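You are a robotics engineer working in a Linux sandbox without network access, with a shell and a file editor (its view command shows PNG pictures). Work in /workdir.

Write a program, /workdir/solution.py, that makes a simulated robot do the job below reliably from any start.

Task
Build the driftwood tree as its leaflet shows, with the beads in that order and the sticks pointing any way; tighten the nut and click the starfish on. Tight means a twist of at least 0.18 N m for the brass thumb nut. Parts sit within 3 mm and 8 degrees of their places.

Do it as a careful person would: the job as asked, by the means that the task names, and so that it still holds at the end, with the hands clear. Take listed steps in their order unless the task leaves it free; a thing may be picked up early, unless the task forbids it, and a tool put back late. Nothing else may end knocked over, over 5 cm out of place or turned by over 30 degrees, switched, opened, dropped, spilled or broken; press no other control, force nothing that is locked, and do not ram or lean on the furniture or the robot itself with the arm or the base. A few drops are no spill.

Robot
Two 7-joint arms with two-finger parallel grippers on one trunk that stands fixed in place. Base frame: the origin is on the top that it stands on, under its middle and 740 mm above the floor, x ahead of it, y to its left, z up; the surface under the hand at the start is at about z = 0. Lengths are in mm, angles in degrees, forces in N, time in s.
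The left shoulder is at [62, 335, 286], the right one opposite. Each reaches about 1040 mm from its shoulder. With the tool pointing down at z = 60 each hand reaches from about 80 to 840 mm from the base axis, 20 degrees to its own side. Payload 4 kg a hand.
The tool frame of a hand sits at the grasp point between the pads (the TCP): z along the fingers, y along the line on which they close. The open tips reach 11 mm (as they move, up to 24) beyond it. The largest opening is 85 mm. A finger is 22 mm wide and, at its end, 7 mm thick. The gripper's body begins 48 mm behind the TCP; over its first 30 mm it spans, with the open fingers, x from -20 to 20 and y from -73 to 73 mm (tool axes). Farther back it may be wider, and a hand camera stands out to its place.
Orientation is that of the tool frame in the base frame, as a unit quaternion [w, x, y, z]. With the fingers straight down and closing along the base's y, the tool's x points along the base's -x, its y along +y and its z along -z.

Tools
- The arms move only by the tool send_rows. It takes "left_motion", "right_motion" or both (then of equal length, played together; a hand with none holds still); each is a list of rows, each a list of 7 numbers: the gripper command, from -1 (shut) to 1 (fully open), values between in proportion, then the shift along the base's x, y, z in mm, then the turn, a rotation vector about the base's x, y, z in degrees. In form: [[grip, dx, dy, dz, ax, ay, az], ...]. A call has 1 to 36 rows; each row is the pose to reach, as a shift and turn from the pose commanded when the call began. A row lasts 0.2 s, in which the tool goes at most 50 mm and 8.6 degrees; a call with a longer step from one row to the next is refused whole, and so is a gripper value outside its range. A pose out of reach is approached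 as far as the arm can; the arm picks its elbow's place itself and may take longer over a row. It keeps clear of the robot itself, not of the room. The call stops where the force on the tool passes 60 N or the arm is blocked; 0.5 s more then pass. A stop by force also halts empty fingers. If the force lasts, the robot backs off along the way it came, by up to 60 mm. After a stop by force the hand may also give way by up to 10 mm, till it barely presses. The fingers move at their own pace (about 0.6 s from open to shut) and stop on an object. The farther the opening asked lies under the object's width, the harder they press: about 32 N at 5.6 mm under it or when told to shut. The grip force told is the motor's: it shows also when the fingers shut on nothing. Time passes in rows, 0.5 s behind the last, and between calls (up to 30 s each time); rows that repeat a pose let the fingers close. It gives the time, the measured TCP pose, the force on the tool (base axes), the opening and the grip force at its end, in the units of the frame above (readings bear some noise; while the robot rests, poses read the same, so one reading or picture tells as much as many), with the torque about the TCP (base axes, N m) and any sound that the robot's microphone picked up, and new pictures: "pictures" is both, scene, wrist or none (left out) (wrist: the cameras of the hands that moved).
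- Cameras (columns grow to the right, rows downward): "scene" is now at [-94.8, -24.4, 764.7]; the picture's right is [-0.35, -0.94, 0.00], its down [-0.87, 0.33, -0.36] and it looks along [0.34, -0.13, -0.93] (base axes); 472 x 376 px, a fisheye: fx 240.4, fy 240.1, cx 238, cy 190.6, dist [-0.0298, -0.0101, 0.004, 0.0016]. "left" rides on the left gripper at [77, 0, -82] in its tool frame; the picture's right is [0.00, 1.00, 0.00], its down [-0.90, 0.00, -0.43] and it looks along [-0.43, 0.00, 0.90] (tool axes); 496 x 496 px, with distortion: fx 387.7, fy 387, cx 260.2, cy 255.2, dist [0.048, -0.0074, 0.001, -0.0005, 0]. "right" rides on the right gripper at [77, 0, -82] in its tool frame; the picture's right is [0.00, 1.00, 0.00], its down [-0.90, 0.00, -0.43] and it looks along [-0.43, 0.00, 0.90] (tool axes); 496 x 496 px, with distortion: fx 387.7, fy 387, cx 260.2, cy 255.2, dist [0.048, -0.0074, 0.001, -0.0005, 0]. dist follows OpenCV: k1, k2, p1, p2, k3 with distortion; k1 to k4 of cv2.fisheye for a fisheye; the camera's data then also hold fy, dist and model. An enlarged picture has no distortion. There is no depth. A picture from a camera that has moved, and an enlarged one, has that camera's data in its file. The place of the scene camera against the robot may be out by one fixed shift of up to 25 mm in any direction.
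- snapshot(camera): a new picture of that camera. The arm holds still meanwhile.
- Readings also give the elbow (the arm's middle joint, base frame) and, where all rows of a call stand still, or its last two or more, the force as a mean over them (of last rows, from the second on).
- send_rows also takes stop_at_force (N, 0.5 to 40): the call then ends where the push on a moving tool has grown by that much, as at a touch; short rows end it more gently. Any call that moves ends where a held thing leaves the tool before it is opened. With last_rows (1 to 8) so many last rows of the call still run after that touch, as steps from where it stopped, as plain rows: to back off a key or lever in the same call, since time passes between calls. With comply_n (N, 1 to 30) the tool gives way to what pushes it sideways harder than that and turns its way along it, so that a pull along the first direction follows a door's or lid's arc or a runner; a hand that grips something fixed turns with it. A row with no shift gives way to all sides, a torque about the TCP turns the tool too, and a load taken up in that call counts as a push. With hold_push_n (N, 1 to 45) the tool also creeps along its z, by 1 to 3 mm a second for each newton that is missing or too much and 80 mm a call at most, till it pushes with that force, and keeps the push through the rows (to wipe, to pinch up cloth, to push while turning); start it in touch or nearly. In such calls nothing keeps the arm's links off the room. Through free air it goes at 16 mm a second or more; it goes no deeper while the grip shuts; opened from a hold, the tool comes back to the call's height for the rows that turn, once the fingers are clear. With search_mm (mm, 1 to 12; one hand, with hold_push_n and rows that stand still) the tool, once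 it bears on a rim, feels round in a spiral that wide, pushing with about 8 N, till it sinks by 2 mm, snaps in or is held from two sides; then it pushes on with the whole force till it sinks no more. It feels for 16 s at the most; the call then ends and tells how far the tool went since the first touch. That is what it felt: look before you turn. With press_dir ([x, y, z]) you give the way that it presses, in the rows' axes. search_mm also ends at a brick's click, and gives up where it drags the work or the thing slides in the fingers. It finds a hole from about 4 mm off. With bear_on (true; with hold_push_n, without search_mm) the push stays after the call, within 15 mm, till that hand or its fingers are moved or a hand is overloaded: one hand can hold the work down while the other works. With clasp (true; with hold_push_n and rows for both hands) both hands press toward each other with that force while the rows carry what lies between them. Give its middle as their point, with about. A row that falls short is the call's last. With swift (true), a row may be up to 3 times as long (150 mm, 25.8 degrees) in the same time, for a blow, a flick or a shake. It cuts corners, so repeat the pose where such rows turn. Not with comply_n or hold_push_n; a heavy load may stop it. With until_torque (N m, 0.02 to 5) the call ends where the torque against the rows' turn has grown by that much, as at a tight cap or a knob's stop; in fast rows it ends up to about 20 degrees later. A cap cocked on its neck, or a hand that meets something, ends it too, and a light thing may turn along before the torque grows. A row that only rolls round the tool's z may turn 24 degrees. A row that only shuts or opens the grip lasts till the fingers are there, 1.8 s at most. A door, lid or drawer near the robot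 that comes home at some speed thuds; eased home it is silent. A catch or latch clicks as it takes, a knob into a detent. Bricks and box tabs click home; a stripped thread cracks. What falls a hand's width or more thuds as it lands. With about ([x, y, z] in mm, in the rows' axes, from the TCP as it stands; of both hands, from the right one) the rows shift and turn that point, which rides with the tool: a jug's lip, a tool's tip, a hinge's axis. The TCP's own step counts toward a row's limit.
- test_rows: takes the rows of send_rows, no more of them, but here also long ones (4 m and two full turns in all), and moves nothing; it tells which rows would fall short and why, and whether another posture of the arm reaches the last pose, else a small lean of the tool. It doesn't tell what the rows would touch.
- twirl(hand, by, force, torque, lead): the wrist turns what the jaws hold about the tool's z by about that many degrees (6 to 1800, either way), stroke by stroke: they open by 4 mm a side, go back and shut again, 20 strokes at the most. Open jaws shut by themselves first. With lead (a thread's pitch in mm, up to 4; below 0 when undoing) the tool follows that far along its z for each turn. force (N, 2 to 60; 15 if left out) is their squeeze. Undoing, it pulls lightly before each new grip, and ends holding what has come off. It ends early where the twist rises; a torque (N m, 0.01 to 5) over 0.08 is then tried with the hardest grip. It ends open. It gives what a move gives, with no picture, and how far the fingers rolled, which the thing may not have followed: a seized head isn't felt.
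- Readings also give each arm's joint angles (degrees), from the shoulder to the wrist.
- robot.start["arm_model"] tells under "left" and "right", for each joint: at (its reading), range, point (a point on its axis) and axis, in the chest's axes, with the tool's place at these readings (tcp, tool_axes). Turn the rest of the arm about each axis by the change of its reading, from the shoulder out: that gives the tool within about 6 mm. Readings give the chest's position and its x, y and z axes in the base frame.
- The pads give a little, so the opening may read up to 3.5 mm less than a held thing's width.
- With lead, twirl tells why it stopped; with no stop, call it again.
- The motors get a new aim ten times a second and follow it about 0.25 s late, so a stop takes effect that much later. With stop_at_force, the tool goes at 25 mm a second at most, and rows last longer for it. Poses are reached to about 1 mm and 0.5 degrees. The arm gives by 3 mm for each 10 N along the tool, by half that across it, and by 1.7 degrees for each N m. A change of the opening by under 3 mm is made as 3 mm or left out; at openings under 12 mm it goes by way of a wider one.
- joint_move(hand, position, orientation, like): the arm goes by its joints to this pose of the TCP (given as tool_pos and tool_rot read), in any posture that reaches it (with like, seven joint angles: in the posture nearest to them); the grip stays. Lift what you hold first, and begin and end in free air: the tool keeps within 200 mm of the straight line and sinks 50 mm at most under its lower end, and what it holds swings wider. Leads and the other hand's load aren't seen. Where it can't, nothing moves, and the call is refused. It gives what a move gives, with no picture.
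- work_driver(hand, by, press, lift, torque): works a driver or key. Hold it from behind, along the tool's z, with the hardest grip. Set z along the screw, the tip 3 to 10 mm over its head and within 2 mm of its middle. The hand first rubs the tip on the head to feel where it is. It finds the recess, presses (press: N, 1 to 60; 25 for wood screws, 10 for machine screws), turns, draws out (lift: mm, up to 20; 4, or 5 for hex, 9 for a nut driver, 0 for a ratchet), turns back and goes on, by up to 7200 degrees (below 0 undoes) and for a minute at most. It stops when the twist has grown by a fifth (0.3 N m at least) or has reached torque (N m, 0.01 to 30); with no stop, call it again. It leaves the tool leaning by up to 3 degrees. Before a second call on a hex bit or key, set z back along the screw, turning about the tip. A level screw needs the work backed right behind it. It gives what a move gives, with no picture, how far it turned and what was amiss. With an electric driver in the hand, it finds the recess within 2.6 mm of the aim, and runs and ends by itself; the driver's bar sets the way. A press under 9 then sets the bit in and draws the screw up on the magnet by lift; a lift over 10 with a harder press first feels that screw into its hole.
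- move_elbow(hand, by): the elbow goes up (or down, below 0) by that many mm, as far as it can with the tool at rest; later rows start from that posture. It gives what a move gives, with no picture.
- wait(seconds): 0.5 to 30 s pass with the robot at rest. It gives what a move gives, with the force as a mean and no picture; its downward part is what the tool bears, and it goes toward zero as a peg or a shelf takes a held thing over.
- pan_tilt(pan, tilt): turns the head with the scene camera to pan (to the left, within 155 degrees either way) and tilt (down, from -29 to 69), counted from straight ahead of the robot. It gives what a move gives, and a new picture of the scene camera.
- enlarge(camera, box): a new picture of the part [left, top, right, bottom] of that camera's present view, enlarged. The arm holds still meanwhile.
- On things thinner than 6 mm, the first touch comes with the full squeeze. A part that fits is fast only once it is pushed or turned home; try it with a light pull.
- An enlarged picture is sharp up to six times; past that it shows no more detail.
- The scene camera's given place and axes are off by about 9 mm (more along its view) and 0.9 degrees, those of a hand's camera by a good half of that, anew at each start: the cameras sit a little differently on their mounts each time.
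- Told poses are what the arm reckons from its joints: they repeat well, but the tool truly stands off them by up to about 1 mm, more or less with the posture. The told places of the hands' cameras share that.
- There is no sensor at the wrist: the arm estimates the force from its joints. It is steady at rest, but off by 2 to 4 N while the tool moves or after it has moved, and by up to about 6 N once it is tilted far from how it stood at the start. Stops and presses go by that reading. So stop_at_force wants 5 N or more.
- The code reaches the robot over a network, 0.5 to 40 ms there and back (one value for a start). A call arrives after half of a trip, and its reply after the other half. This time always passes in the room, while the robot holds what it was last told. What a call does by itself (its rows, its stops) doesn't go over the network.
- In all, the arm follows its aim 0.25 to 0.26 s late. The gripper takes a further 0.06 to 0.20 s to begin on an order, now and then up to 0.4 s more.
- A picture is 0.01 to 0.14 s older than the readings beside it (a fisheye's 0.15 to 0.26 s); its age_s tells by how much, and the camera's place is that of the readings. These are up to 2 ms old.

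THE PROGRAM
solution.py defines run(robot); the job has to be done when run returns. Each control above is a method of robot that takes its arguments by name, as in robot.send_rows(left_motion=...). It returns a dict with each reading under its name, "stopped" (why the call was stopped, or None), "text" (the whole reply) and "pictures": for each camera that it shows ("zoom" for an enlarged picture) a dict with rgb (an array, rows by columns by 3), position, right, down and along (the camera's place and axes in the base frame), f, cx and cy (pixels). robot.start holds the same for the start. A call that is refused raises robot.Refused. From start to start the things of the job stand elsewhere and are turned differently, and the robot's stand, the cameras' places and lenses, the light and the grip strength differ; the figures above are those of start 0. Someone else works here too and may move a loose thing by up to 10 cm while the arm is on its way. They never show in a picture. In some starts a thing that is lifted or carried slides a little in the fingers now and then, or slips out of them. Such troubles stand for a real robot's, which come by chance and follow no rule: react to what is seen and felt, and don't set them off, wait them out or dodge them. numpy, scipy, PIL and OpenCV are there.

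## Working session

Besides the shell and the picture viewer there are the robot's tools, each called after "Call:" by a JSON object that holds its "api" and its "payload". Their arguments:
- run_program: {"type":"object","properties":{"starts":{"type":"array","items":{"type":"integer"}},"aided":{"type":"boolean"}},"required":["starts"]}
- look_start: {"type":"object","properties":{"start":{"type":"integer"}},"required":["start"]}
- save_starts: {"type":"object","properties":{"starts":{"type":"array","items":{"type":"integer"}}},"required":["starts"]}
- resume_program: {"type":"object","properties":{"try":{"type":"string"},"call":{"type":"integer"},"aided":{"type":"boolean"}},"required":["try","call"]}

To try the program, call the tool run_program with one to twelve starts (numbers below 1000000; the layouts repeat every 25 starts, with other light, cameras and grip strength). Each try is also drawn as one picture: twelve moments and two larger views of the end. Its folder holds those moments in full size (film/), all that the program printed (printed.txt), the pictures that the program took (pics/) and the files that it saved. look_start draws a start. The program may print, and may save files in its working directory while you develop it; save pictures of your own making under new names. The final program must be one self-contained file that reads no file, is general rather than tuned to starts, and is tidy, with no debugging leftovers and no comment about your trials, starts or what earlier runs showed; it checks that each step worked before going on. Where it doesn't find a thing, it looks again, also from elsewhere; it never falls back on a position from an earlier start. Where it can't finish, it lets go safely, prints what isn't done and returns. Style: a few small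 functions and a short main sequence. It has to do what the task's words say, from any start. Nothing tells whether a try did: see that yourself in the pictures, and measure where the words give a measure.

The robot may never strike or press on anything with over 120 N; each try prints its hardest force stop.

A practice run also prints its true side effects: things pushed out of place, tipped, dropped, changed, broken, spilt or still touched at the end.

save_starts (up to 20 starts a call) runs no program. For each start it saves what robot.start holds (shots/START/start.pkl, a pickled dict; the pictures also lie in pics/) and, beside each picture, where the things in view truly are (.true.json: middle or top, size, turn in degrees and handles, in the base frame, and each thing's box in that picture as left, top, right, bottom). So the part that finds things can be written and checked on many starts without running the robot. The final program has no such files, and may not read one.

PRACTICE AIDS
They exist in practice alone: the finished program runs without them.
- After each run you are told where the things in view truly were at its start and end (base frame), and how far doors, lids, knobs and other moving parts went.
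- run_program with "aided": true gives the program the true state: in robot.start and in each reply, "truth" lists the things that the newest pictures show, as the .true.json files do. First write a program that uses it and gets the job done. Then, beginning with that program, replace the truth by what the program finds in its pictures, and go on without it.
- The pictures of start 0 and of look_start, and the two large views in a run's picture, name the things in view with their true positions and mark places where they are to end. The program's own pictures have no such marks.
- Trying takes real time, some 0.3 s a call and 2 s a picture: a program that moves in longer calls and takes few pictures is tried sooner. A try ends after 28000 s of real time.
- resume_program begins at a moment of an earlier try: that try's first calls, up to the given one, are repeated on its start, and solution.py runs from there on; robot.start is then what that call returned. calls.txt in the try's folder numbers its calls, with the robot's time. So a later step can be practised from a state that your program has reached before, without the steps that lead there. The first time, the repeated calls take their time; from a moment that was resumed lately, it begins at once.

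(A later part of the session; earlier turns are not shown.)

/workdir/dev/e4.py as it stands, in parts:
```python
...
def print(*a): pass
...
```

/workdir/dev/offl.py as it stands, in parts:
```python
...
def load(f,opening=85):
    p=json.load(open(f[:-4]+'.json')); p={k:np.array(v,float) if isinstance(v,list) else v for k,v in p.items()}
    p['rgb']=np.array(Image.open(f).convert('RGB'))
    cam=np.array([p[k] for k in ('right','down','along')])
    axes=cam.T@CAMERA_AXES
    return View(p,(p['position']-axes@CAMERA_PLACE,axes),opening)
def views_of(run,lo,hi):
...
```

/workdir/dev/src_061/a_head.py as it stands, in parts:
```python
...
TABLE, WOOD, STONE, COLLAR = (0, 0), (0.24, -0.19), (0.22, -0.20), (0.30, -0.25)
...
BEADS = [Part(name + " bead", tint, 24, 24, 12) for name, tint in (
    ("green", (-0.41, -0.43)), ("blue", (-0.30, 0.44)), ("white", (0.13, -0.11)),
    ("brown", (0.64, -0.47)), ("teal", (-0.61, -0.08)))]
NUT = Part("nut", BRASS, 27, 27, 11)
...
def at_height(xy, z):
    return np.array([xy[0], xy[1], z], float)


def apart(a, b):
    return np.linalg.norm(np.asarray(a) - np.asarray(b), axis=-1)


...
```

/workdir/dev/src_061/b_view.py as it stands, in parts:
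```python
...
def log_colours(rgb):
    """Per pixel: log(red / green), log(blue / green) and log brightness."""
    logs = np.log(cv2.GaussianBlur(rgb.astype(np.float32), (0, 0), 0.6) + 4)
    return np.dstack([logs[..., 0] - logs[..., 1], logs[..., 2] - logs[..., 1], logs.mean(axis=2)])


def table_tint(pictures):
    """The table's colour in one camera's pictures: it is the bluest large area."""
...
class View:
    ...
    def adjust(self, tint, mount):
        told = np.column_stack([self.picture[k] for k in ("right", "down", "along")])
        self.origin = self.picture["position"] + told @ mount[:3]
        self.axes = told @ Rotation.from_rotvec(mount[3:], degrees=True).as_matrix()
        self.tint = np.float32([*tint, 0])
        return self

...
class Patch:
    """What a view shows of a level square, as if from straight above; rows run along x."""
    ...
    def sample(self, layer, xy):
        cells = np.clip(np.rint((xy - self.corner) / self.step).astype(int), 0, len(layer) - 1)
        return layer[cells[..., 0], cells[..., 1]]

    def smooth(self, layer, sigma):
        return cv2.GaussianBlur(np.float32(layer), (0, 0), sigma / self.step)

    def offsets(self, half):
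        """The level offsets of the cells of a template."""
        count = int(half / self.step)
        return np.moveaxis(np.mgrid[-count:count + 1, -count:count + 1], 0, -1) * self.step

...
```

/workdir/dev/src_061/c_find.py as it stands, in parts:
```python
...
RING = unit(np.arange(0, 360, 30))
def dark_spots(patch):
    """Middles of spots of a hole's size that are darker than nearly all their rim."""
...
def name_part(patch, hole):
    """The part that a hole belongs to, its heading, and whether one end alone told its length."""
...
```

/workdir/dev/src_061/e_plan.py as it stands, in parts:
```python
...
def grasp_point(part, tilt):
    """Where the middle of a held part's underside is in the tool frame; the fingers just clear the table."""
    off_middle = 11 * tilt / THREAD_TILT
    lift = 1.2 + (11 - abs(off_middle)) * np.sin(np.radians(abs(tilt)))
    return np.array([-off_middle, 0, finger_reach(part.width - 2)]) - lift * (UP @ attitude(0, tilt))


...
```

Call:
{"api": "run_program", "payload": {"starts": [919,920,921,922,924,925,926,934,935,948]}}

```text
start 919: the program ran to its end; ended at 910 s after 442 calls; force stops 0; side effects: none; picture: runs/062_start919/film.png
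truly, at the start (base frame, mm): stone foot middle [298.0, -62.0, 114.0], turned 37.0 degrees; longest driftwood stick middle [534.0, 188.0, 8.0], turned -20.0 degrees; green sea glass bead middle [390.0, -372.0, 6.0], turned 125.0 degrees; long driftwood stick middle [179.0, -360.0, 8.0], turned 78.0 degrees; blue sea glass bead middle [270.0, -459.0, 6.0], turned 45.0 degrees; longish driftwood stick middle [151.0, 199.0, 8.0], turned -128.0 degrees; white sea glass bead middle [479.0, -271.0, 6.0], turned -50.0 degrees; shortish driftwood stick middle [267.0, -268.0, 8.0], turned 97.0 degrees; brown sea glass bead middle [484.0, -393.0, 6.0], turned 80.0 degrees; short driftwood stick middle [441.0, -24.0, 8.0], turned -71.0 degrees; shortest driftwood stick middle [318.0, 99.0, 8.0], turned 20.0 degrees; brass thumb nut middle [185.0, -181.0, 6.0], turned -13.0 degrees; starfish topper middle [375.0, -236.0, 8.0], turned 53.0 degrees; driftwood tree leaflet middle [632.0, -140.0, 133.0], turned -88.0 degrees
truly, at the end (base frame, mm): stone foot middle [299.0, -62.0, 114.0], turned 37.0 degrees; longest driftwood stick middle [299.0, -61.0, 52.0], turned 150.0 degrees; long driftwood stick middle [299.0, -62.0, 80.0], turned 150.0 degrees; longish driftwood stick middle [299.0, -62.0, 108.0], turned -45.0 degrees; shortish driftwood stick middle [298.0, -63.0, 136.0], turned 135.0 degrees; short driftwood stick middle [298.0, -63.0, 164.0], turned -134.0 degrees; shortest driftwood stick middle [300.0, -60.0, 192.0], turned 45.0 degrees; brass thumb nut middle [299.0, -62.0, 205.0], turned -5.0 degrees; starfish topper middle [299.0, -62.0, 247.0], turned -144.0 degrees; keeper cottage middle [270.0, 535.0, 19.0], turned -90.0 degrees

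start 920: the program ran to its end; ended at 958 s after 460 calls; force stops 0; side effects: none; picture: runs/062_start920/film.png
truly, at the start (base frame, mm): stone foot middle [350.0, -4.0, 114.0], turned 92.0 degrees; longest driftwood stick middle [421.0, 329.0, 8.0], turned 104.0 degrees; green sea glass bead middle [228.0, -272.0, 6.0], turned -105.0 degrees; long driftwood stick middle [268.0, -175.0, 8.0], turned -13.0 degrees; blue sea glass bead middle [446.0, -174.0, 6.0], turned -73.0 degrees; longish driftwood stick middle [327.0, 140.0, 8.0], turned 15.0 degrees; white sea glass bead middle [598.0, -209.0, 6.0], turned 49.0 degrees; shortish driftwood stick middle [171.0, 111.0, 8.0], turned -116.0 degrees; brown sea glass bead middle [514.0, -241.0, 6.0], turned -150.0 degrees; short driftwood stick middle [187.0, 222.0, 8.0], turned 8.0 degrees; teal sea glass bead middle [148.0, 4.0, 6.0], turned 47.0 degrees; shortest driftwood stick middle [335.0, 356.0, 8.0], turned -68.0 degrees; brass thumb nut middle [446.0, 184.0, 6.0], turned 170.0 degrees; starfish topper middle [412.0, -269.0, 8.0], turned -38.0 degrees; driftwood tree leaflet middle [612.0, 70.0, 133.0], turned -82.0 degrees; palm crown middle [445.0, 519.0, 15.0], turned -90.0 degrees
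truly, at the end (base frame, mm): stone foot middle [349.0, -4.0, 114.0], turned 93.0 degrees; longest driftwood stick middle [349.0, -3.0, 52.0], turned -150.0 degrees; long driftwood stick middle [349.0, -4.0, 80.0], turned -29.0 degrees; longish driftwood stick middle [349.0, -4.0, 108.0], turned 120.0 degrees; shortish driftwood stick middle [349.0, -3.0, 136.0], turned 61.0 degrees; short driftwood stick middle [350.0, -3.0, 164.0], turned 60.0 degrees; shortest driftwood stick middle [350.0, -6.0, 192.0], turned -61.0 degrees; brass thumb nut middle [349.0, -4.0, 205.0], turned 132.0 degrees; starfish topper middle [349.0, -4.0, 247.0], turned 2.0 degrees; palm trunk middle [260.0, 545.0, 37.0], turned -90.0 degrees; palm trunk middle [260.0, 485.0, 37.0], turned -90.0 degrees; palm crown middle [350.0, 519.0, 15.0], turned -90.0 degrees

start 921: the program ran to its end; ended at 1018 s after 485 calls; force stops 0; side effects: none; picture: runs/062_start921/film.png
truly, at the start (base frame, mm): stone foot middle [354.0, -92.0, 114.0], turned -87.0 degrees; longest driftwood stick middle [485.0, 134.0, 8.0], turned -89.0 degrees; green sea glass bead middle [472.0, -318.0, 6.0], turned 133.0 degrees; long driftwood stick middle [200.0, -238.0, 8.0], turned 129.0 degrees; blue sea glass bead middle [523.0, -388.0, 6.0], turned -66.0 degrees; longish driftwood stick middle [250.0, 104.0, 8.0], turned -48.0 degrees; shortish driftwood stick middle [471.0, -176.0, 8.0], turned -109.0 degrees; brown sea glass bead middle [394.0, -429.0, 6.0], turned 88.0 degrees; short driftwood stick middle [177.0, -92.0, 8.0], turned 159.0 degrees; teal sea glass bead middle [566.0, -454.0, 6.0], turned -115.0 degrees; shortest driftwood stick middle [265.0, 244.0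, 8.0], turned -34.0 degrees; starfish topper middle [338.0, -359.0, 8.0], turned -23.0 degrees; driftwood tree leaflet middle [631.0, -90.0, 133.0], turned -90.0 degrees
truly, at the end (base frame, mm): stone foot middle [376.0, -37.0, 114.0], turned -81.0 degrees; longest driftwood stick middle [375.0, -36.0, 52.0], turned -134.0 degrees; long driftwood stick middle [375.0, -37.0, 80.0], turned 0.0 degrees; longish driftwood stick middle [376.0, -36.0, 108.0], turned 44.0 degrees; shortish driftwood stick middle [376.0, -37.0, 136.0], turned -60.0 degrees; short driftwood stick middle [374.0, -36.0, 164.0], turned 150.0 degrees; shortest driftwood stick middle [377.0, -38.0, 192.0], turned -61.0 degrees; brass thumb nut middle [376.0, -37.0, 205.0], turned 177.0 degrees; starfish topper middle [376.0, -37.0, 247.0], turned -172.0 degrees; keeper cottage middle [270.0, 535.0, 19.0], turned -90.0 degrees
the rod's tip is not where it was. Trying again.

start 922: the program ran to its end; ended at 1034 s after 504 calls; force stops 0; side effects: none; picture: runs/062_start922/film.png
truly, at the start (base frame, mm): stone foot middle [276.0, 12.0, 114.0], turned -91.0 degrees; longest driftwood stick middle [426.0, 257.0, 8.0], turned 97.0 degrees; green sea glass bead middle [394.0, 51.0, 6.0], turned -165.0 degrees; long driftwood stick middle [219.0, -252.0, 8.0], turned 93.0 degrees; blue sea glass bead middle [431.0, -227.0, 6.0], turned -108.0 degrees; longish driftwood stick middle [279.0, 143.0, 8.0], turned 0.0 degrees; white sea glass bead middle [372.0, -186.0, 6.0], turned -144.0 degrees; shortish driftwood stick middle [149.0, -10.0, 8.0], turned 72.0 degrees; brown sea glass bead middle [287.0, -143.0, 6.0], turned -35.0 degrees; short driftwood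 stick middle [59.0, 149.0, 8.0], turned 139.0 degrees; teal sea glass bead middle [515.0, -291.0, 6.0], turned 149.0 degrees; shortest driftwood stick middle [214.0, 408.0, 8.0], turned -28.0 degrees; brass thumb nut middle [442.0, 54.0, 6.0], turned 85.0 degrees; starfish topper middle [359.0, -108.0, 8.0], turned -86.0 degrees; driftwood tree leaflet middle [572.0, 26.0, 133.0], turned -90.0 degrees
truly, at the end (base frame, mm): stone foot middle [275.0, 13.0, 114.0], turned -91.0 degrees; longest driftwood stick middle [275.0, 13.0, 52.0], turned 60.0 degrees; long driftwood stick middle [275.0, 12.0, 80.0], turned 45.0 degrees; longish driftwood stick middle [275.0, 14.0, 108.0], turned 60.0 degrees; shortish driftwood stick middle [276.0, 14.0, 136.0], turned -30.0 degrees; short driftwood stick middle [274.0, 12.0, 164.0], turned -136.0 degrees; shortest driftwood stick middle [276.0, 13.0, 192.0], turned 45.0 degrees; brass thumb nut middle [275.0, 13.0, 205.0], turned 46.0 degrees; starfish topper middle [275.0, 13.0, 247.0], turned -92.0 degrees

start 924: the program ran to its end; ended at 980 s after 485 calls; force stops 0; side effects: none; picture: runs/062_start924/film.png
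truly, at the start (base frame, mm): stone foot middle [342.0, 22.0, 114.0], turned -78.0 degrees; longest driftwood stick middle [420.0, 245.0, 8.0], turned -93.0 degrees; long driftwood stick middle [210.0, -24.0, 8.0], turned 96.0 degrees; longish driftwood stick middle [175.0, 218.0, 8.0], turned -109.0 degrees; white sea glass bead middle [387.0, -136.0, 6.0], turned -110.0 degrees; shortish driftwood stick middle [304.0, -136.0, 8.0], turned 83.0 degrees; brown sea glass bead middle [343.0, -304.0, 6.0], turned -55.0 degrees; short driftwood stick middle [357.0, 202.0, 8.0], turned -97.0 degrees; shortest driftwood stick middle [268.0, 326.0, 8.0], turned 83.0 degrees; brass thumb nut middle [475.0, 156.0, 6.0], turned -157.0 degrees; starfish topper middle [267.0, 176.0, 8.0], turned 70.0 degrees; driftwood tree leaflet middle [636.0, 18.0, 133.0], turned -92.0 degrees; palm crown middle [445.0, 519.0, 15.0], turned -90.0 degrees; palm crown middle [350.0, 519.0, 15.0], turned -90.0 degrees; palm trunk middle [260.0, 485.0, 37.0], turned -90.0 degrees
truly, at the end (base frame, mm): stone foot middle [342.0, 22.0, 114.0], turned -78.0 degrees; longest driftwood stick middle [341.0, 21.0, 52.0], turned -15.0 degrees; long driftwood stick middle [342.0, 21.0, 80.0], turned 150.0 degrees; longish driftwood stick middle [343.0, 21.0, 108.0], turned -31.0 degrees; shortish driftwood stick middle [341.0, 21.0, 136.0], turned 135.0 degrees; short driftwood stick middle [341.0, 20.0, 164.0], turned -121.0 degrees; shortest driftwood stick middle [343.0, 22.0, 192.0], turned 60.0 degrees; brass thumb nut middle [342.0, 22.0, 205.0], turned 179.0 degrees; starfish topper middle [342.0, 22.0, 247.0], turned -168.0 degrees; palm trunk middle [260.0, 545.0, 37.0], turned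 -90.0 degrees; palm trunk middle [260.0, 485.0, 37.0], turned -90.0 degrees; palm crown middle [350.0, 519.0, 15.0], turned -90.0 degrees

start 925: the program ran to its end; ended at 990 s after 482 calls; force stops 0; side effects: none; picture: runs/062_start925/film.png
truly, at the start (base frame, mm): stone foot middle [306.0, -57.0, 114.0], turned -87.0 degrees; longest driftwood stick middle [452.0, 123.0, 8.0], turned -81.0 degrees; green sea glass bead middle [451.0, -472.0, 6.0], turned -167.0 degrees; long driftwood stick middle [175.0, -268.0, 8.0], turned 85.0 degrees; blue sea glass bead middle [370.0, -381.0, 6.0], turned 43.0 degrees; longish driftwood stick middle [190.0, 49.0, 8.0], turned -97.0 degrees; white sea glass bead middle [436.0, -225.0, 6.0], turned 9.0 degrees; shortish driftwood stick middle [352.0, -302.0, 8.0], turned 152.0 degrees; short driftwood stick middle [350.0, 241.0, 8.0], turned -74.0 degrees; shortest driftwood stick middle [152.0, 192.0, 8.0], turned 46.0 degrees; brass thumb nut middle [465.0, -66.0, 6.0], turned 88.0 degrees; starfish topper middle [521.0, -385.0, 8.0], turned -97.0 degrees; driftwood tree leaflet middle [637.0, -60.0, 133.0], turned -89.0 degrees; palm crown middle [445.0, 419.0, 15.0], turned -90.0 degrees; palm trunk middle [260.0, 385.0, 37.0], turned -90.0 degrees; palm crown middle [350.0, 419.0, 15.0], turned -90.0 degrees
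truly, at the end (base frame, mm): stone foot middle [306.0, -56.0, 114.0], turned -87.0 degrees; longest driftwood stick middle [306.0, -56.0, 52.0], turned -119.0 degrees; long driftwood stick middle [305.0, -56.0, 80.0], turned 60.0 degrees; longish driftwood stick middle [306.0, -57.0, 108.0], turned -119.0 degrees; shortish driftwood stick middle [305.0, -56.0, 136.0], turned 61.0 degrees; short driftwood stick middle [307.0, -58.0, 164.0], turned -60.0 degrees; shortest driftwood stick middle [307.0, -55.0, 192.0], turned 60.0 degrees; brass thumb nut middle [306.0, -56.0, 205.0], turned 69.0 degrees; starfish topper middle [306.0, -56.0, 247.0], turned -179.0 degrees; keeper cottage middle [270.0, 535.0, 19.0], turned -90.0 degrees

start 926: the program ran to its end; ended at 978 s after 476 calls; force stops 0; side effects: none; picture: runs/062_start926/film.png
truly, at the start (base frame, mm): stone foot middle [173.0, 51.0, 114.0], turned 7.0 degrees; longest driftwood stick middle [430.0, 183.0, 8.0], turned -99.0 degrees; green sea glass bead middle [397.0, -61.0, 6.0], turned 170.0 degrees; long driftwood stick middle [260.0, -205.0, 8.0], turned -88.0 degrees; blue sea glass bead middle [380.0, -309.0, 6.0], turned 38.0 degrees; longish driftwood stick middle [350.0, 162.0, 8.0], turned -85.0 degrees; white sea glass bead middle [527.0, -355.0, 6.0], turned 51.0 degrees; shortish driftwood stick middle [390.0, -180.0, 8.0], turned -175.0 degrees; short driftwood stick middle [166.0, 237.0, 8.0], turned 86.0 degrees; shortest driftwood stick middle [318.0, 374.0, 8.0], turned 60.0 degrees; brass thumb nut middle [289.0, -27.0, 6.0], turned -41.0 degrees; starfish topper middle [385.0, 11.0, 8.0], turned 120.0 degrees; driftwood tree leaflet middle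 [607.0, -30.0, 133.0], turned -95.0 degrees
truly, at the end (base frame, mm): stone foot middle [173.0, 51.0, 114.0], turned 7.0 degrees; longest driftwood stick middle [173.0, 51.0, 52.0], turned -165.0 degrees; long driftwood stick middle [173.0, 51.0, 80.0], turned 180.0 degrees; longish driftwood stick middle [174.0, 52.0, 108.0], turned 0.0 degrees; shortish driftwood stick middle [174.0, 52.0, 136.0], turned 16.0 degrees; short driftwood stick middle [174.0, 51.0, 164.0], turned 15.0 degrees; shortest driftwood stick middle [174.0, 52.0, 192.0], turned 29.0 degrees; brass thumb nut middle [173.0, 51.0, 205.0], turned -63.0 degrees; starfish topper middle [173.0, 51.0, 247.0], turned -81.0 degrees; palm trunk middle [260.0, 545.0, 37.0], turned -90.0 degrees; palm trunk middle [260.0, 485.0, 37.0], turned -90.0 degrees; palm crown middle [350.0, 519.0, 15.0], turned -90.0 degrees

start 934: the program ran to its end; ended at 1119 s after 564 calls; force stops 0; side effects: none; picture: runs/062_start934/film.png
truly, at the start (base frame, mm): stone foot middle [333.0, 3.0, 114.0], turned -92.0 degrees; longest driftwood stick middle [444.0, 217.0, 8.0], turned 77.0 degrees; green sea glass bead middle [440.0, -126.0, 6.0], turned 174.0 degrees; long driftwood stick middle [193.0, -225.0, 8.0], turned 85.0 degrees; blue sea glass bead middle [406.0, -343.0, 6.0], turned -167.0 degrees; longish driftwood stick middle [220.0, 290.0, 8.0], turned 47.0 degrees; white sea glass bead middle [401.0, -232.0, 6.0], turned 108.0 degrees; shortish driftwood stick middle [522.0, -280.0, 8.0], turned -139.0 degrees; short driftwood stick middle [184.0, -31.0, 8.0], turned 72.0 degrees; shortest driftwood stick middle [275.0, 126.0, 8.0], turned 169.0 degrees; brass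 thumb nut middle [452.0, 25.0, 6.0], turned 10.0 degrees; starfish topper middle [315.0, -222.0, 8.0], turned -39.0 degrees; driftwood tree leaflet middle [631.0, 10.0, 133.0], turned -90.0 degrees
truly, at the end (base frame, mm): stone foot middle [333.0, 3.0, 114.0], turned -92.0 degrees; longest driftwood stick middle [334.0, 2.0, 52.0], turned 45.0 degrees; long driftwood stick middle [334.0, 3.0, 80.0], turned -29.0 degrees; longish driftwood stick middle [333.0, 3.0, 108.0], turned 150.0 degrees; shortish driftwood stick middle [334.0, 4.0, 136.0], turned -45.0 degrees; short driftwood stick middle [334.0, 2.0, 164.0], turned -45.0 degrees; shortest driftwood stick middle [334.0, 2.0, 192.0], turned -61.0 degrees; brass thumb nut middle [333.0, 3.0, 205.0], turned -13.0 degrees; starfish topper middle [333.0, 3.0, 247.0], turned 178.0 degrees; palm trunk middle [260.0, 545.0, 37.0], turned -90.0 degrees; palm trunk middle [260.0, 485.0, 37.0], turned -90.0 degrees; palm crown middle [350.0, 519.0, 15.0], turned -90.0 degrees
The shortest stick: it slipped out of the fingers. Trying again.
The starfish: it slipped out of the fingers. Trying again.

start 935: the program ran to its end; ended at 1984 s after 952 calls; force stops 0; side effects: none; picture: runs/062_start935/film.png
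truly, at the start (base frame, mm): stone foot middle [319.0, -389.0, 114.0], turned -87.0 degrees; longest driftwood stick middle [475.0, -87.0, 8.0], turned 54.0 degrees; green sea glass bead middle [347.0, -601.0, 6.0], turned 132.0 degrees; long driftwood stick middle [143.0, -633.0, 8.0], turned -154.0 degrees; blue sea glass bead middle [460.0, -415.0, 6.0], turned 23.0 degrees; longish driftwood stick middle [256.0, -179.0, 8.0], turned -86.0 degrees; white sea glass bead middle [386.0, -496.0, 6.0], turned -26.0 degrees; brown sea glass bead middle [357.0, -667.0, 6.0], turned 106.0 degrees; short driftwood stick middle [313.0, -151.0, 8.0], turned -84.0 degrees; teal sea glass bead middle [304.0, -519.0, 6.0], turned -13.0 degrees; shortest driftwood stick middle [313.0, -22.0, 8.0], turned 141.0 degrees; starfish topper middle [422.0, -248.0, 8.0], turned 86.0 degrees; palm trunk middle [260.0, 85.0, 37.0], turned -90.0 degrees; palm crown middle [350.0, 119.0, 15.0], turned -90.0 degrees; palm crown middle [445.0, 119.0, 15.0], turned -90.0 degrees; driftwood tree leaflet middle [598.0, -437.0, 133.0], turned -92.0 degrees
truly, at the end (base frame, mm): stone foot middle [319.0, -389.0, 114.0], turned -87.0 degrees; longest driftwood stick middle [319.0, -389.0, 52.0], turned 51.0 degrees; long driftwood stick middle [320.0, -388.0, 80.0], turned -132.0 degrees; longish driftwood stick middle [319.0, -389.0, 108.0], turned -131.0 degrees; shortish driftwood stick middle [319.0, -389.0, 136.0], turned 109.0 degrees; short driftwood stick middle [319.0, -390.0, 164.0], turned -101.0 degrees; shortest driftwood stick middle [319.0, -387.0, 192.0], turned 89.0 degrees; brass thumb nut middle [319.0, -389.0, 205.0], turned 38.0 degrees; starfish topper middle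 [319.0, -389.0, 247.0], turned 2.0 degrees
The blue bead: it is not where it was. Trying again.
The brown bead: it is not where it was. Trying again.
The brown bead: it is not where it was. Trying again.
The brown bead: it cannot be gripped as it lies. Trying again.
The teal bead: it is not where it was. Trying again.
The teal bead: it is not where it was. Trying again.
The teal bead: it cannot be gripped as it lies. Trying again.
The teal bead: it is not where it was. Trying again.
The teal bead: it cannot be gripped as it lies. Trying again.
The teal bead: it is not where it was. Trying again.
The teal bead: it cannot be gripped as it lies. Trying again.
The teal bead: it is not where it was. Trying again.
The teal bead: it cannot be gripped as it lies. Trying again.
The teal bead: it is not where it was. Trying again.
The teal bead: it cannot be gripped as it lies. Trying again.
The nut: it is not where it was. Trying again.

start 948: the program ran to its end; ended at 1051 s after 505 calls; force stops 0; side effects: none; picture: runs/062_start948/film.png
truly, at the start (base frame, mm): stone foot middle [167.0, 106.0, 114.0], turned 6.0 degrees; longest driftwood stick middle [442.0, 348.0, 8.0], turned 83.0 degrees; green sea glass bead middle [290.0, -277.0, 6.0], turned -119.0 degrees; long driftwood stick middle [157.0, -124.0, 8.0], turned -158.0 degrees; blue sea glass bead middle [187.0, -245.0, 6.0], turned -42.0 degrees; longish driftwood stick middle [360.0, 76.0, 8.0], turned 83.0 degrees; white sea glass bead middle [426.0, -75.0, 6.0], turned -104.0 degrees; shortish driftwood stick middle [556.0, -287.0, 8.0], turned 20.0 degrees; brown sea glass bead middle [245.0, -328.0, 6.0], turned 84.0 degrees; short driftwood stick middle [193.0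, 259.0, 8.0], turned -12.0 degrees; teal sea glass bead middle [338.0, -316.0, 6.0], turned 68.0 degrees; shortest driftwood stick middle [310.0, 325.0, 8.0], turned -13.0 degrees; brass thumb nut middle [281.0, -27.0, 6.0], turned 168.0 degrees; starfish topper middle [325.0, -164.0, 8.0], turned -41.0 degrees; driftwood tree leaflet middle [631.0, 10.0, 133.0], turned -90.0 degrees; palm crown middle [445.0, 519.0, 15.0], turned -90.0 degrees
truly, at the end (base frame, mm): stone foot middle [97.0, 138.0, 114.0], turned 7.0 degrees; longest driftwood stick middle [98.0, 138.0, 52.0], turned 135.0 degrees; long driftwood stick middle [97.0, 137.0, 80.0], turned 135.0 degrees; longish driftwood stick middle [97.0, 139.0, 108.0], turned 135.0 degrees; shortish driftwood stick middle [97.0, 137.0, 136.0], turned 151.0 degrees; short driftwood stick middle [99.0, 138.0, 164.0], turned -15.0 degrees; shortest driftwood stick middle [96.0, 139.0, 192.0], turned 151.0 degrees; brass thumb nut middle [97.0, 138.0, 205.0], turned 177.0 degrees; starfish topper middle [97.0, 138.0, 247.0], turned -82.0 degrees; palm trunk middle [260.0, 545.0, 37.0], turned -90.0 degrees; palm trunk middle [260.0, 485.0, 37.0], turned -90.0 degrees
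the rod's tip is not where it was. Trying again.
```

```bash
cd /workdir; cat dev/offl.py dev/pics.py dev/seq.py; python3 dev/seq.py 062_start935; ls runs/062_start935 runs/062_start935/pics | head -30
```

```text
import sys,glob,json,numpy as np,importlib.util
from PIL import Image
src=''.join(open(f).read() for f in sorted(glob.glob('/workdir/dev/src/*.py')))
exec(compile(src,'sol','exec'))
np.set_printoptions(precision=2,suppress=True,linewidth=200)
def load(f,opening=85):
    p=json.load(open(f[:-4]+'.json')); p={k:np.array(v,float) if isinstance(v,list) else v for k,v in p.items()}
    p['rgb']=np.array(Image.open(f).convert('RGB'))
    cam=np.array([p[k] for k in ('right','down','along')])
    axes=cam.T@CAMERA_AXES
    return View(p,(p['position']-axes@CAMERA_PLACE,axes),opening)
def views_of(run,lo,hi):
    fs=sorted((int(f.split('/')[-1].split('_')[0]),f) for f in glob.glob(f'/workdir/runs/{run}/pics/*.png') if 'left' in f or 'right' in f)
    out=[]
    for side in ('left','right'):
        vs=[(n,load(f)) for n,f in fs if lo<=n<=hi and side in f]
        vs=[(n,v) for n,v in vs if v.origin[2]>500]
        if vs:
            t=table_tint([v.picture for _,v in vs]); out+=[(n,v.adjust(t,np.zeros(6))) for n,v in vs]
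    return out
import sys,glob
from PIL import Image, ImageDraw
run=sys.argv[1]; names=sys.argv[2:]
S=400; C=4
im=Image.new('RGB',(S*C,S*((len(names)+C-1)//C)))
for i,n in enumerate(names):
    f=glob.glob(f'/workdir/runs/{run}/pics/{int(n):03d}_*.png')[0]
    p=Image.open(f).convert('RGB').resize((S,S)); ImageDraw.Draw(p).text((4,4),f.split('/')[-1],fill=(255,255,0))
    im.paste(p,(S*(i%C),S*(i//C)))
im.save('/workdir/dev/m.png')
import sys,re
L=[l.split() for l in open(f'/workdir/runs/{sys.argv[1]}/calls.txt')]
code={'send_rows':'r','joint_move':'J','snapshot':'S','enlarge':'E','twirl':'T'}
s=''.join(code.get(l[3],'?') for l in L)
a=int(sys.argv[2]) if len(sys.argv)>2 else 0
for i in range(a,len(s),100):
    print(i+1, L[i][1], s[i:i+100])
1 0.8 rrJrJSJSJSJSJSrJJSJSJSJSJSJErErJErErJErErJJErErJErErJErErJrrSrSrrrrrJJrEErrrrrrrEJJrrSrSrrrrrJJrEErr
101 190.8 rrrrrEJrrSrSrrrrrJJrEErrrrrrrEJrrSrSrrrJJSJSJSJSJSrJJSJSJSJSJSJrrSrSrrrrrJJrEErrrrrrrEJrrSrSrrrrrJJr
201 374.7 EErrrrrrrEJrrSrSrrrrrJrEErrrrrrrEJrrSrSrrrrrJJrEErrrrrrrEJrrSrrrJJSJSJSJSJSrJJSJSJSJSJSJrrSrSrrrJJSJ
301 545.1 SJSJSJSrJJSJSJSJSJSrJrrrrrrrrrrrJJSJSJSJSJSrJJSJSJSJSJSJrrSrSrrrrrJJJrEErrrrrrrEJrrSrSrrrrrJJrEErrrr
401 720.7 rrrEJrrSrrrJJSJSJSJSJSrJJSJSJSJSJSJrrSrSrrrJJSJSJSJSJSrJJSJSJSJSJSrJrrrrrrrrrrrJJSJSJSJSJSrJJSJSJSJS
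501 931.4 JSJrrSrSrrrJJSJSJSJSJSrJJSJSJSJSJSrJrrrrrrrrrrrJJSJSJSJSJSrJJSJSJSJSJSJrrSrrrJJSJSJSJSJSrJJSJSJSJSJS
601 1158.0 rJrrrrrrrrrrrJJSJSJSJSJSrJJSJSJSJSJSJrrSrSrrrJJSJSJSJSJSrJJSJSJSJSJSrJrrrrrrrrrrrJJSJSJSJSJSrJJSJSJS
701 1367.6 JSJSJrrSrSrrrJJSJSJSJSJSrJJSJSJSJSJSrJrrrrrrrrrrrJJSJSJSJSJSrJJSJSJSJSJSJrrSrSrrrrrJJJJJJrEErrrrrrrE
801 1566.2 JrrSrSrrrrrJJJJrEErrrrrrrEJrrSrSrrrJJSJSJSJSJSrJJSJSJSJSJSJrrSrSrrrrrJJJrEErrrrrrrrEJrrErrTrTrTrTTrJ
901 1909.7 rrSrSrrrrrJJrrrrJrrSrSrrrrrJJJJrErrrrrrrrJrrrrrrrrrJ
runs/062_start935:
calls.txt
film
film.png
pics
printed.txt
solution.py

runs/062_start935/pics:
000_left.json
000_left.png
000_right.json
000_right.png
000_scene.json
000_scene.png
008_left.json
008_left.png
010_left.json
010_left.png
013_left.json
013_left.png
015_left.json
015_left.png
018_left.json
018_left.png
023_right.json
023_right.png
026_right.json
026_right.png
028_right.json
```

View /workdir/runs/062_start935/film.png

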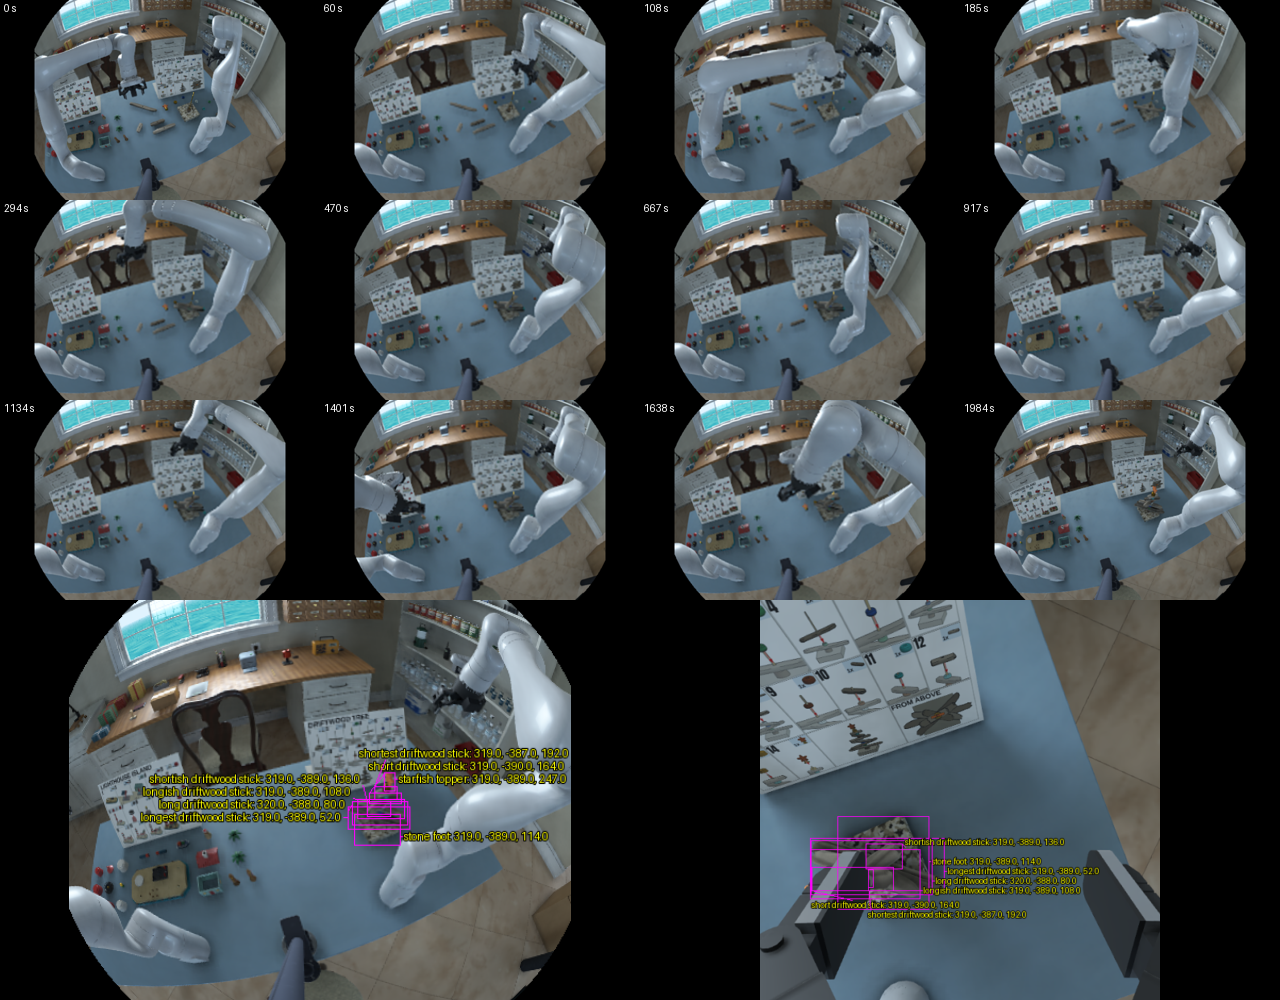

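```bash
cd /workdir && python3 - <<'EOF'
import re
L=[l.split() for l in open('runs/062_start935/calls.txt')]
code={'send_rows':'r','joint_move':'J','snapshot':'S','enlarge':'E','twirl':'T'}
s=''.join(code.get(l[3],'?') for l in L)
print([m.start()+1 for m in re.finditer('SrrrJJS',s)])
EOF
ls runs/062_start935/pics | grep png | tr '\n' ' ' | cut -c1-1200
```

```text
[136, 261, 293, 408, 440, 508, 574, 642, 710, 832]
000_left.png 000_right.png 000_scene.png 008_left.png 010_left.png 013_left.png 015_left.png 018_left.png 023_right.png 026_right.png 028_right.png 030_right.png 033_right.png 036_zoom.png 038_zoom.png 042_zoom.png 044_zoom.png 048_zoom.png 050_zoom.png 056_zoom.png 058_zoom.png 061_zoom.png 064_zoom.png 068_zoom.png 070_zoom.png 077_left.png 079_left.png 090_zoom.png 091_zoom.png 100_zoom.png 107_right.png 109_right.png 119_zoom.png 120_zoom.png 129_zoom.png 134_right.png 136_right.png 146_zoom.png 147_zoom.png 156_zoom.png 161_right.png 163_right.png 170_left.png 172_left.png 174_left.png 176_left.png 179_left.png 183_right.png 185_right.png 188_right.png 190_right.png 192_right.png 197_right.png 199_right.png 209_zoom.png 210_zoom.png 218_zoom.png 223_right.png 225_right.png 234_zoom.png 235_zoom.png 244_zoom.png 249_right.png 251_right.png 259_zoom.png 260_zoom.png 269_zoom.png 273_right.png 275_right.png 285_zoom.png 286_zoom.png 294_zoom.png 298_right.png 305_left.png 307_left.png 309_left.png 311_left.png 313_left.png 317_right.png 320_right.png 322_right.png 324_right.png 326_right.png 331_right.png 333_right.png 339_left.png 341_left.png 343_left.png 345_left.png 347_left.
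```

```bash
cd /workdir && cat > dev/t_935.py <<'EOF'
from offl import *
run=sys.argv[1]
fs=sorted((int(f.split('/')[-1].split('_')[0]),f) for f in glob.glob(f'/workdir/runs/{run}/pics/*.png') if 'scene' not in f)
vs=[(n,f,json.load(open(f[:-4]+'.json'))['position'][2]) for n,f in fs]
fails=[(a[0],round(a[2])) for a,b in zip(vs,vs[1:]) if a[2]<400 and b[2]>500 and 'zoom' not in a[1] and 'zoom' not in b[1] and a[0]>0]
print(fails)
EOF
cd dev && python3 t_935.py 062_start935
```

```text
[(163, 181), (298, 285), (333, 180), (454, 286), (487, 180), (558, 181), (627, 286), (697, 180), (767, 180), (892, 151)]
```

```bash
cd /workdir && python3 dev/pics.py 062_start935 163 298 333 454 487 558 627 697 767 892 161 331
```

```text
(no output)
```

View /workdir/dev/m.png

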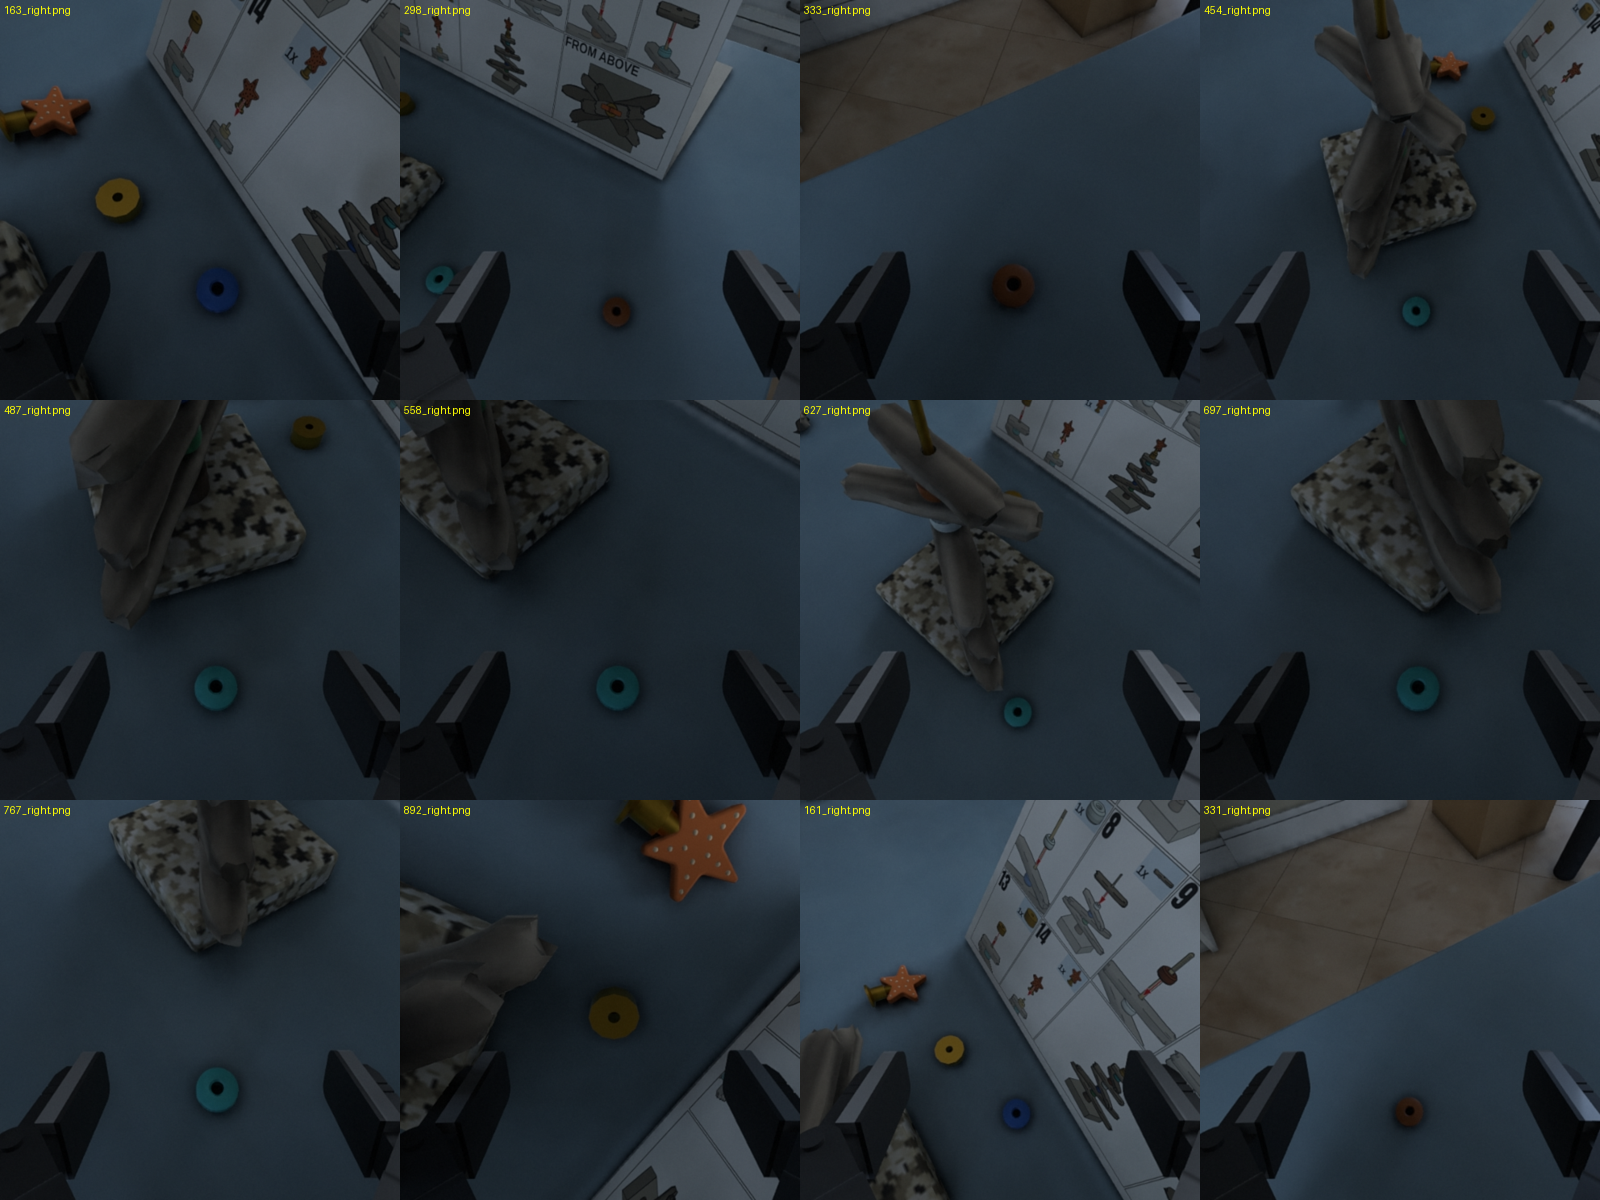

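```bash
cd /workdir/dev && cat > t_935.py <<'EOF'
from offl import *
run='062_start935'
sv=views_of(run,1,35)
tint={}
for n,v in sv: tint['left' if n<20 else 'right']=v.tint[:2]
print(tint)
for n,part in ((163,1),(298,3),(333,3),(454,4),(487,4),(558,4),(627,4),(697,4),(767,4),(892,5),(161,1),(331,3)):
    v=load(glob.glob(f'/workdir/runs/{run}/pics/{n:03d}_right.png')[0]).adjust(tint['right'],np.zeros(6))
    part=(BEADS+[NUT])[part]
    pos,axes=v.pose
    tilt=np.degrees(np.arccos(-axes[2,2]))
    xy=(pos+axes@grasp_point(part,tilt))[:2]
    patch=Patch(v,at_height(xy,12),57,0.7)
    hs=[h for h in dark_spots(patch) if apart(h,xy)<20]
    for h in hs:
        rim=patch.sample(patch.colours,h+7.5*RING); c=np.median(rim,axis=0)
        around=patch.sample(patch.colours,h+np.vstack([r*RING for r in range(17,30,3)]))
        print(n,part.name,'want',part.tint,'got',c,'off %.2f tol %.2f'%(apart(c[:2],part.tint),0.05+0.17*np.hypot(*part.tint)),'around',np.nanmedian(around,axis=0),'table share %.2f'%(apart(around[:,:2],TABLE)<0.14).mean(),name_part(patch,h) is not None)
    if not hs: print(n,'no hole')
# table tint against brightness
for side in ('left','right'):
    P=np.concatenate([log_colours(v.picture['rgb'])[::3,::3].reshape(-1,3) for n,v in sv if (n<20)==(side=='left')])
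    P[:,:2]-=tint[side]; P=P[apart(P[:,:2],0)<0.25]
    for lo in np.arange(3,5.4,0.3):
        q=P[(P[:,2]>lo)&(P[:,2]<lo+0.3)]
        if len(q)>50: print(side,round(lo,1),len(q),np.median(q,axis=0))
EOF
python3 t_935.py
```

```text
{'left': array([-0.27,  0.14], dtype=float32), 'right': array([-0.26,  0.18], dtype=float32)}
163 blue bead want (-0.3, 0.44) got [-0.45  0.5   3.44] off 0.16 tol 0.14 around [ 0.   -0.    3.73] table share 1.00 False
298 brown bead want (0.64, -0.47) got [ 0.75 -0.65  3.23] off 0.21 tol 0.18 around [-0.   -0.    3.79] table share 1.00 False
333 brown bead want (0.64, -0.47) got [ 0.75 -0.61  3.12] off 0.18 tol 0.18 around [-0.01  0.    3.69] table share 1.00 True
333 brown bead want (0.64, -0.47) got [ 0.04 -0.03  3.13] off 0.74 tol 0.18 around [-0.02  0.    3.6 ] table share 0.92 False
454 teal bead want (-0.61, -0.08) got [-0.78 -0.1   3.68] off 0.17 tol 0.15 around [-0.01 -0.01  3.68] table share 1.00 False
487 teal bead want (-0.61, -0.08) got [-0.78 -0.1   3.69] off 0.17 tol 0.15 around [-0.01 -0.01  3.71] table share 1.00 False
487 teal bead want (-0.61, -0.08) got [-0.05 -0.01  3.67] off 0.56 tol 0.15 around [-0.01 -0.01  3.74] table share 0.88 False
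558 teal bead want (-0.61, -0.08) got [-0.81 -0.09  3.62] off 0.20 tol 0.15 around [-0.02  0.    3.65] table share 1.00 False
627 teal bead want (-0.61, -0.08) got [-0.77 -0.1   3.7 ] off 0.16 tol 0.15 around [-0.01 -0.01  3.74] table share 0.97 False
697 teal bead want (-0.61, -0.08) got [-0.79 -0.1   3.64] off 0.18 tol 0.15 around [-0.01 -0.01  3.69] table share 1.00 False
767 teal bead want (-0.61, -0.08) got [-0.06 -0.01  3.79] off 0.55 tol 0.15 around [-0.01 -0.01  3.83] table share 0.90 False
767 teal bead want (-0.61, -0.08) got [-0.76 -0.09  3.84] off 0.15 tol 0.15 around [-0.01 -0.01  3.85] table share 1.00 True
892 no hole
161 blue bead want (-0.3, 0.44) got [-0.38  0.5   3.58] off 0.10 tol 0.14 around [ 0.01 -0.    3.87] table share 1.00 True
331 brown bead want (0.64, -0.47) got [ 0.74 -0.6   3.33] off 0.16 tol 0.18 around [-0.   -0.    3.84] table share 1.00 True
left 3.3 629 [ 0.09 -0.04  3.58]
left 3.6 4298 [ 0.1  -0.04  3.67]
left 3.9 7369 [ 0.13 -0.06  4.03]
left 4.2 17601 [ 0.02 -0.02  4.41]
left 4.5 32791 [0.  0.  4.7]
left 4.8 40216 [-0.    0.    4.87]
left 5.1 13690 [ 0.16 -0.09  5.18]
left 5.4 372 [ 0.17 -0.09  5.44]
right 3.0 2825 [ 0.1  -0.03  3.07]
right 3.3 4250 [ 0.02 -0.03  3.52]
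right 3.6 25507 [ 0.01 -0.01  3.78]
right 3.9 37227 [-0.    0.01  4.11]
right 4.2 29913 [ 0.01 -0.01  4.28]
right 4.5 13346 [ 0.18 -0.1   4.57]
right 4.8 134 [ 0.2  -0.1   4.82]/workdir/dev/t_935.py:11: RuntimeWarning: invalid value encountered in arccos
  tilt=np.degrees(np.arccos(-axes[2,2]))
```

```bash
cd /workdir/dev && ls ../runs | awk -F_ '{print $1}' | uniq -c | tr '\n' ' '; cat > t_close.py <<'EOF'
from offl import *
import os,pickle
from multiprocessing import Pool
def one(run):
    fs=sorted((int(f.split('/')[-1].split('_')[0]),f) for f in glob.glob(f'/workdir/runs/{run}/pics/*.png') if 'left' in f.split('/')[-1] or 'right' in f.split('/')[-1])
    meta=[(n,f,json.load(open(f[:-4]+'.json'))) for n,f in fs if n>0]
    tint={}
    for side in ('left','right'):
        vs=[load(f) for n,f,m in meta if side in f.split('/')[-1] and m['position'][2]>500][:5]
        if not vs: return []
        tint[side]=table_tint([v.picture for v in vs])
    out=[]
    for n,f,m in meta:
        if m['position'][2]>400: continue
        side='left' if 'left' in f.split('/')[-1] else 'right'
        v=load(f).adjust(tint[side],np.zeros(6)); pos,axes=v.pose
        tilt=np.degrees(np.arccos(np.clip(-axes[2,2],-1,1)))*np.sign(axes[2,0]+1e-9)
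        xy=(pos+axes@grasp_point(BEADS[0],tilt))[:2]
        patch=Patch(v,at_height(xy,12),57,0.7)
        light = patch.smooth(np.nan_to_num(patch.light), 1.2)
        rim = np.sort([ndimage.shift(light, -7.5 * way / patch.step, order=0) for way in RING], axis=0)
        contrast = np.where(patch.smooth(patch.seen, 2) > 0.98, rim[2] - light, 0)
        near=apart(patch.offsets(57)[:len(light),:len(light)] if False else np.moveaxis(np.mgrid[:len(light),:len(light)],0,-1)*patch.step+patch.corner,xy)<22
        cell=np.unravel_index(np.argmax(contrast*near),light.shape); h=patch.xy(cell)
        c=np.median(patch.sample(patch.colours,h+7.5*RING),axis=0)
        around=np.nanmedian(patch.sample(patch.colours,h+np.vstack([r*RING for r in range(17,30,3)])),axis=0)
        out.append((run,n,side,float(m['position'][2]),float(tilt),float(contrast[cell]),c,around,float(apart(h,xy))))
    return out
if __name__=='__main__':
    runs=[r for r in sorted(os.listdir('/workdir/runs')) if int(r[:3]) in (33,36,37,42,45,50,52,53,58,62)]
    with Pool(os.cpu_count()) as p: res=sum(p.map(one,runs),[])
    pickle.dump(res,open('/tmp/close.pkl','wb')); print(len(runs),len(res))
EOF
nproc; time OMP_NUM_THREADS=1 python3 t_close.py 2>&1 | tail -3
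```

```text
      1 002       1 004       1 005       1 006       1 007      12 008      12 009       1 010       1 011       4 012       1 013       1 014       1 015       1 016       1 017       1 018       1 019       1 020       1 021       1 022       1 023       1 024       1 025       1 026       1 027       1 028       4 029       1 030       6 031       6 032      12 033       1 034       1 035      12 036      12 037       1 038       1 039       1 040       1 041      12 042       1 043       1 044      12 045       1 046       1 047       1 048       1 049      12 050       1 051      12 052      10 053       1 054       1 055       1 056       1 057      10 058       1 059       1 060       1 061      10 062 2
114 3754
real	2m26.179s
user	3m12.498s
sys	0m20.653s
```

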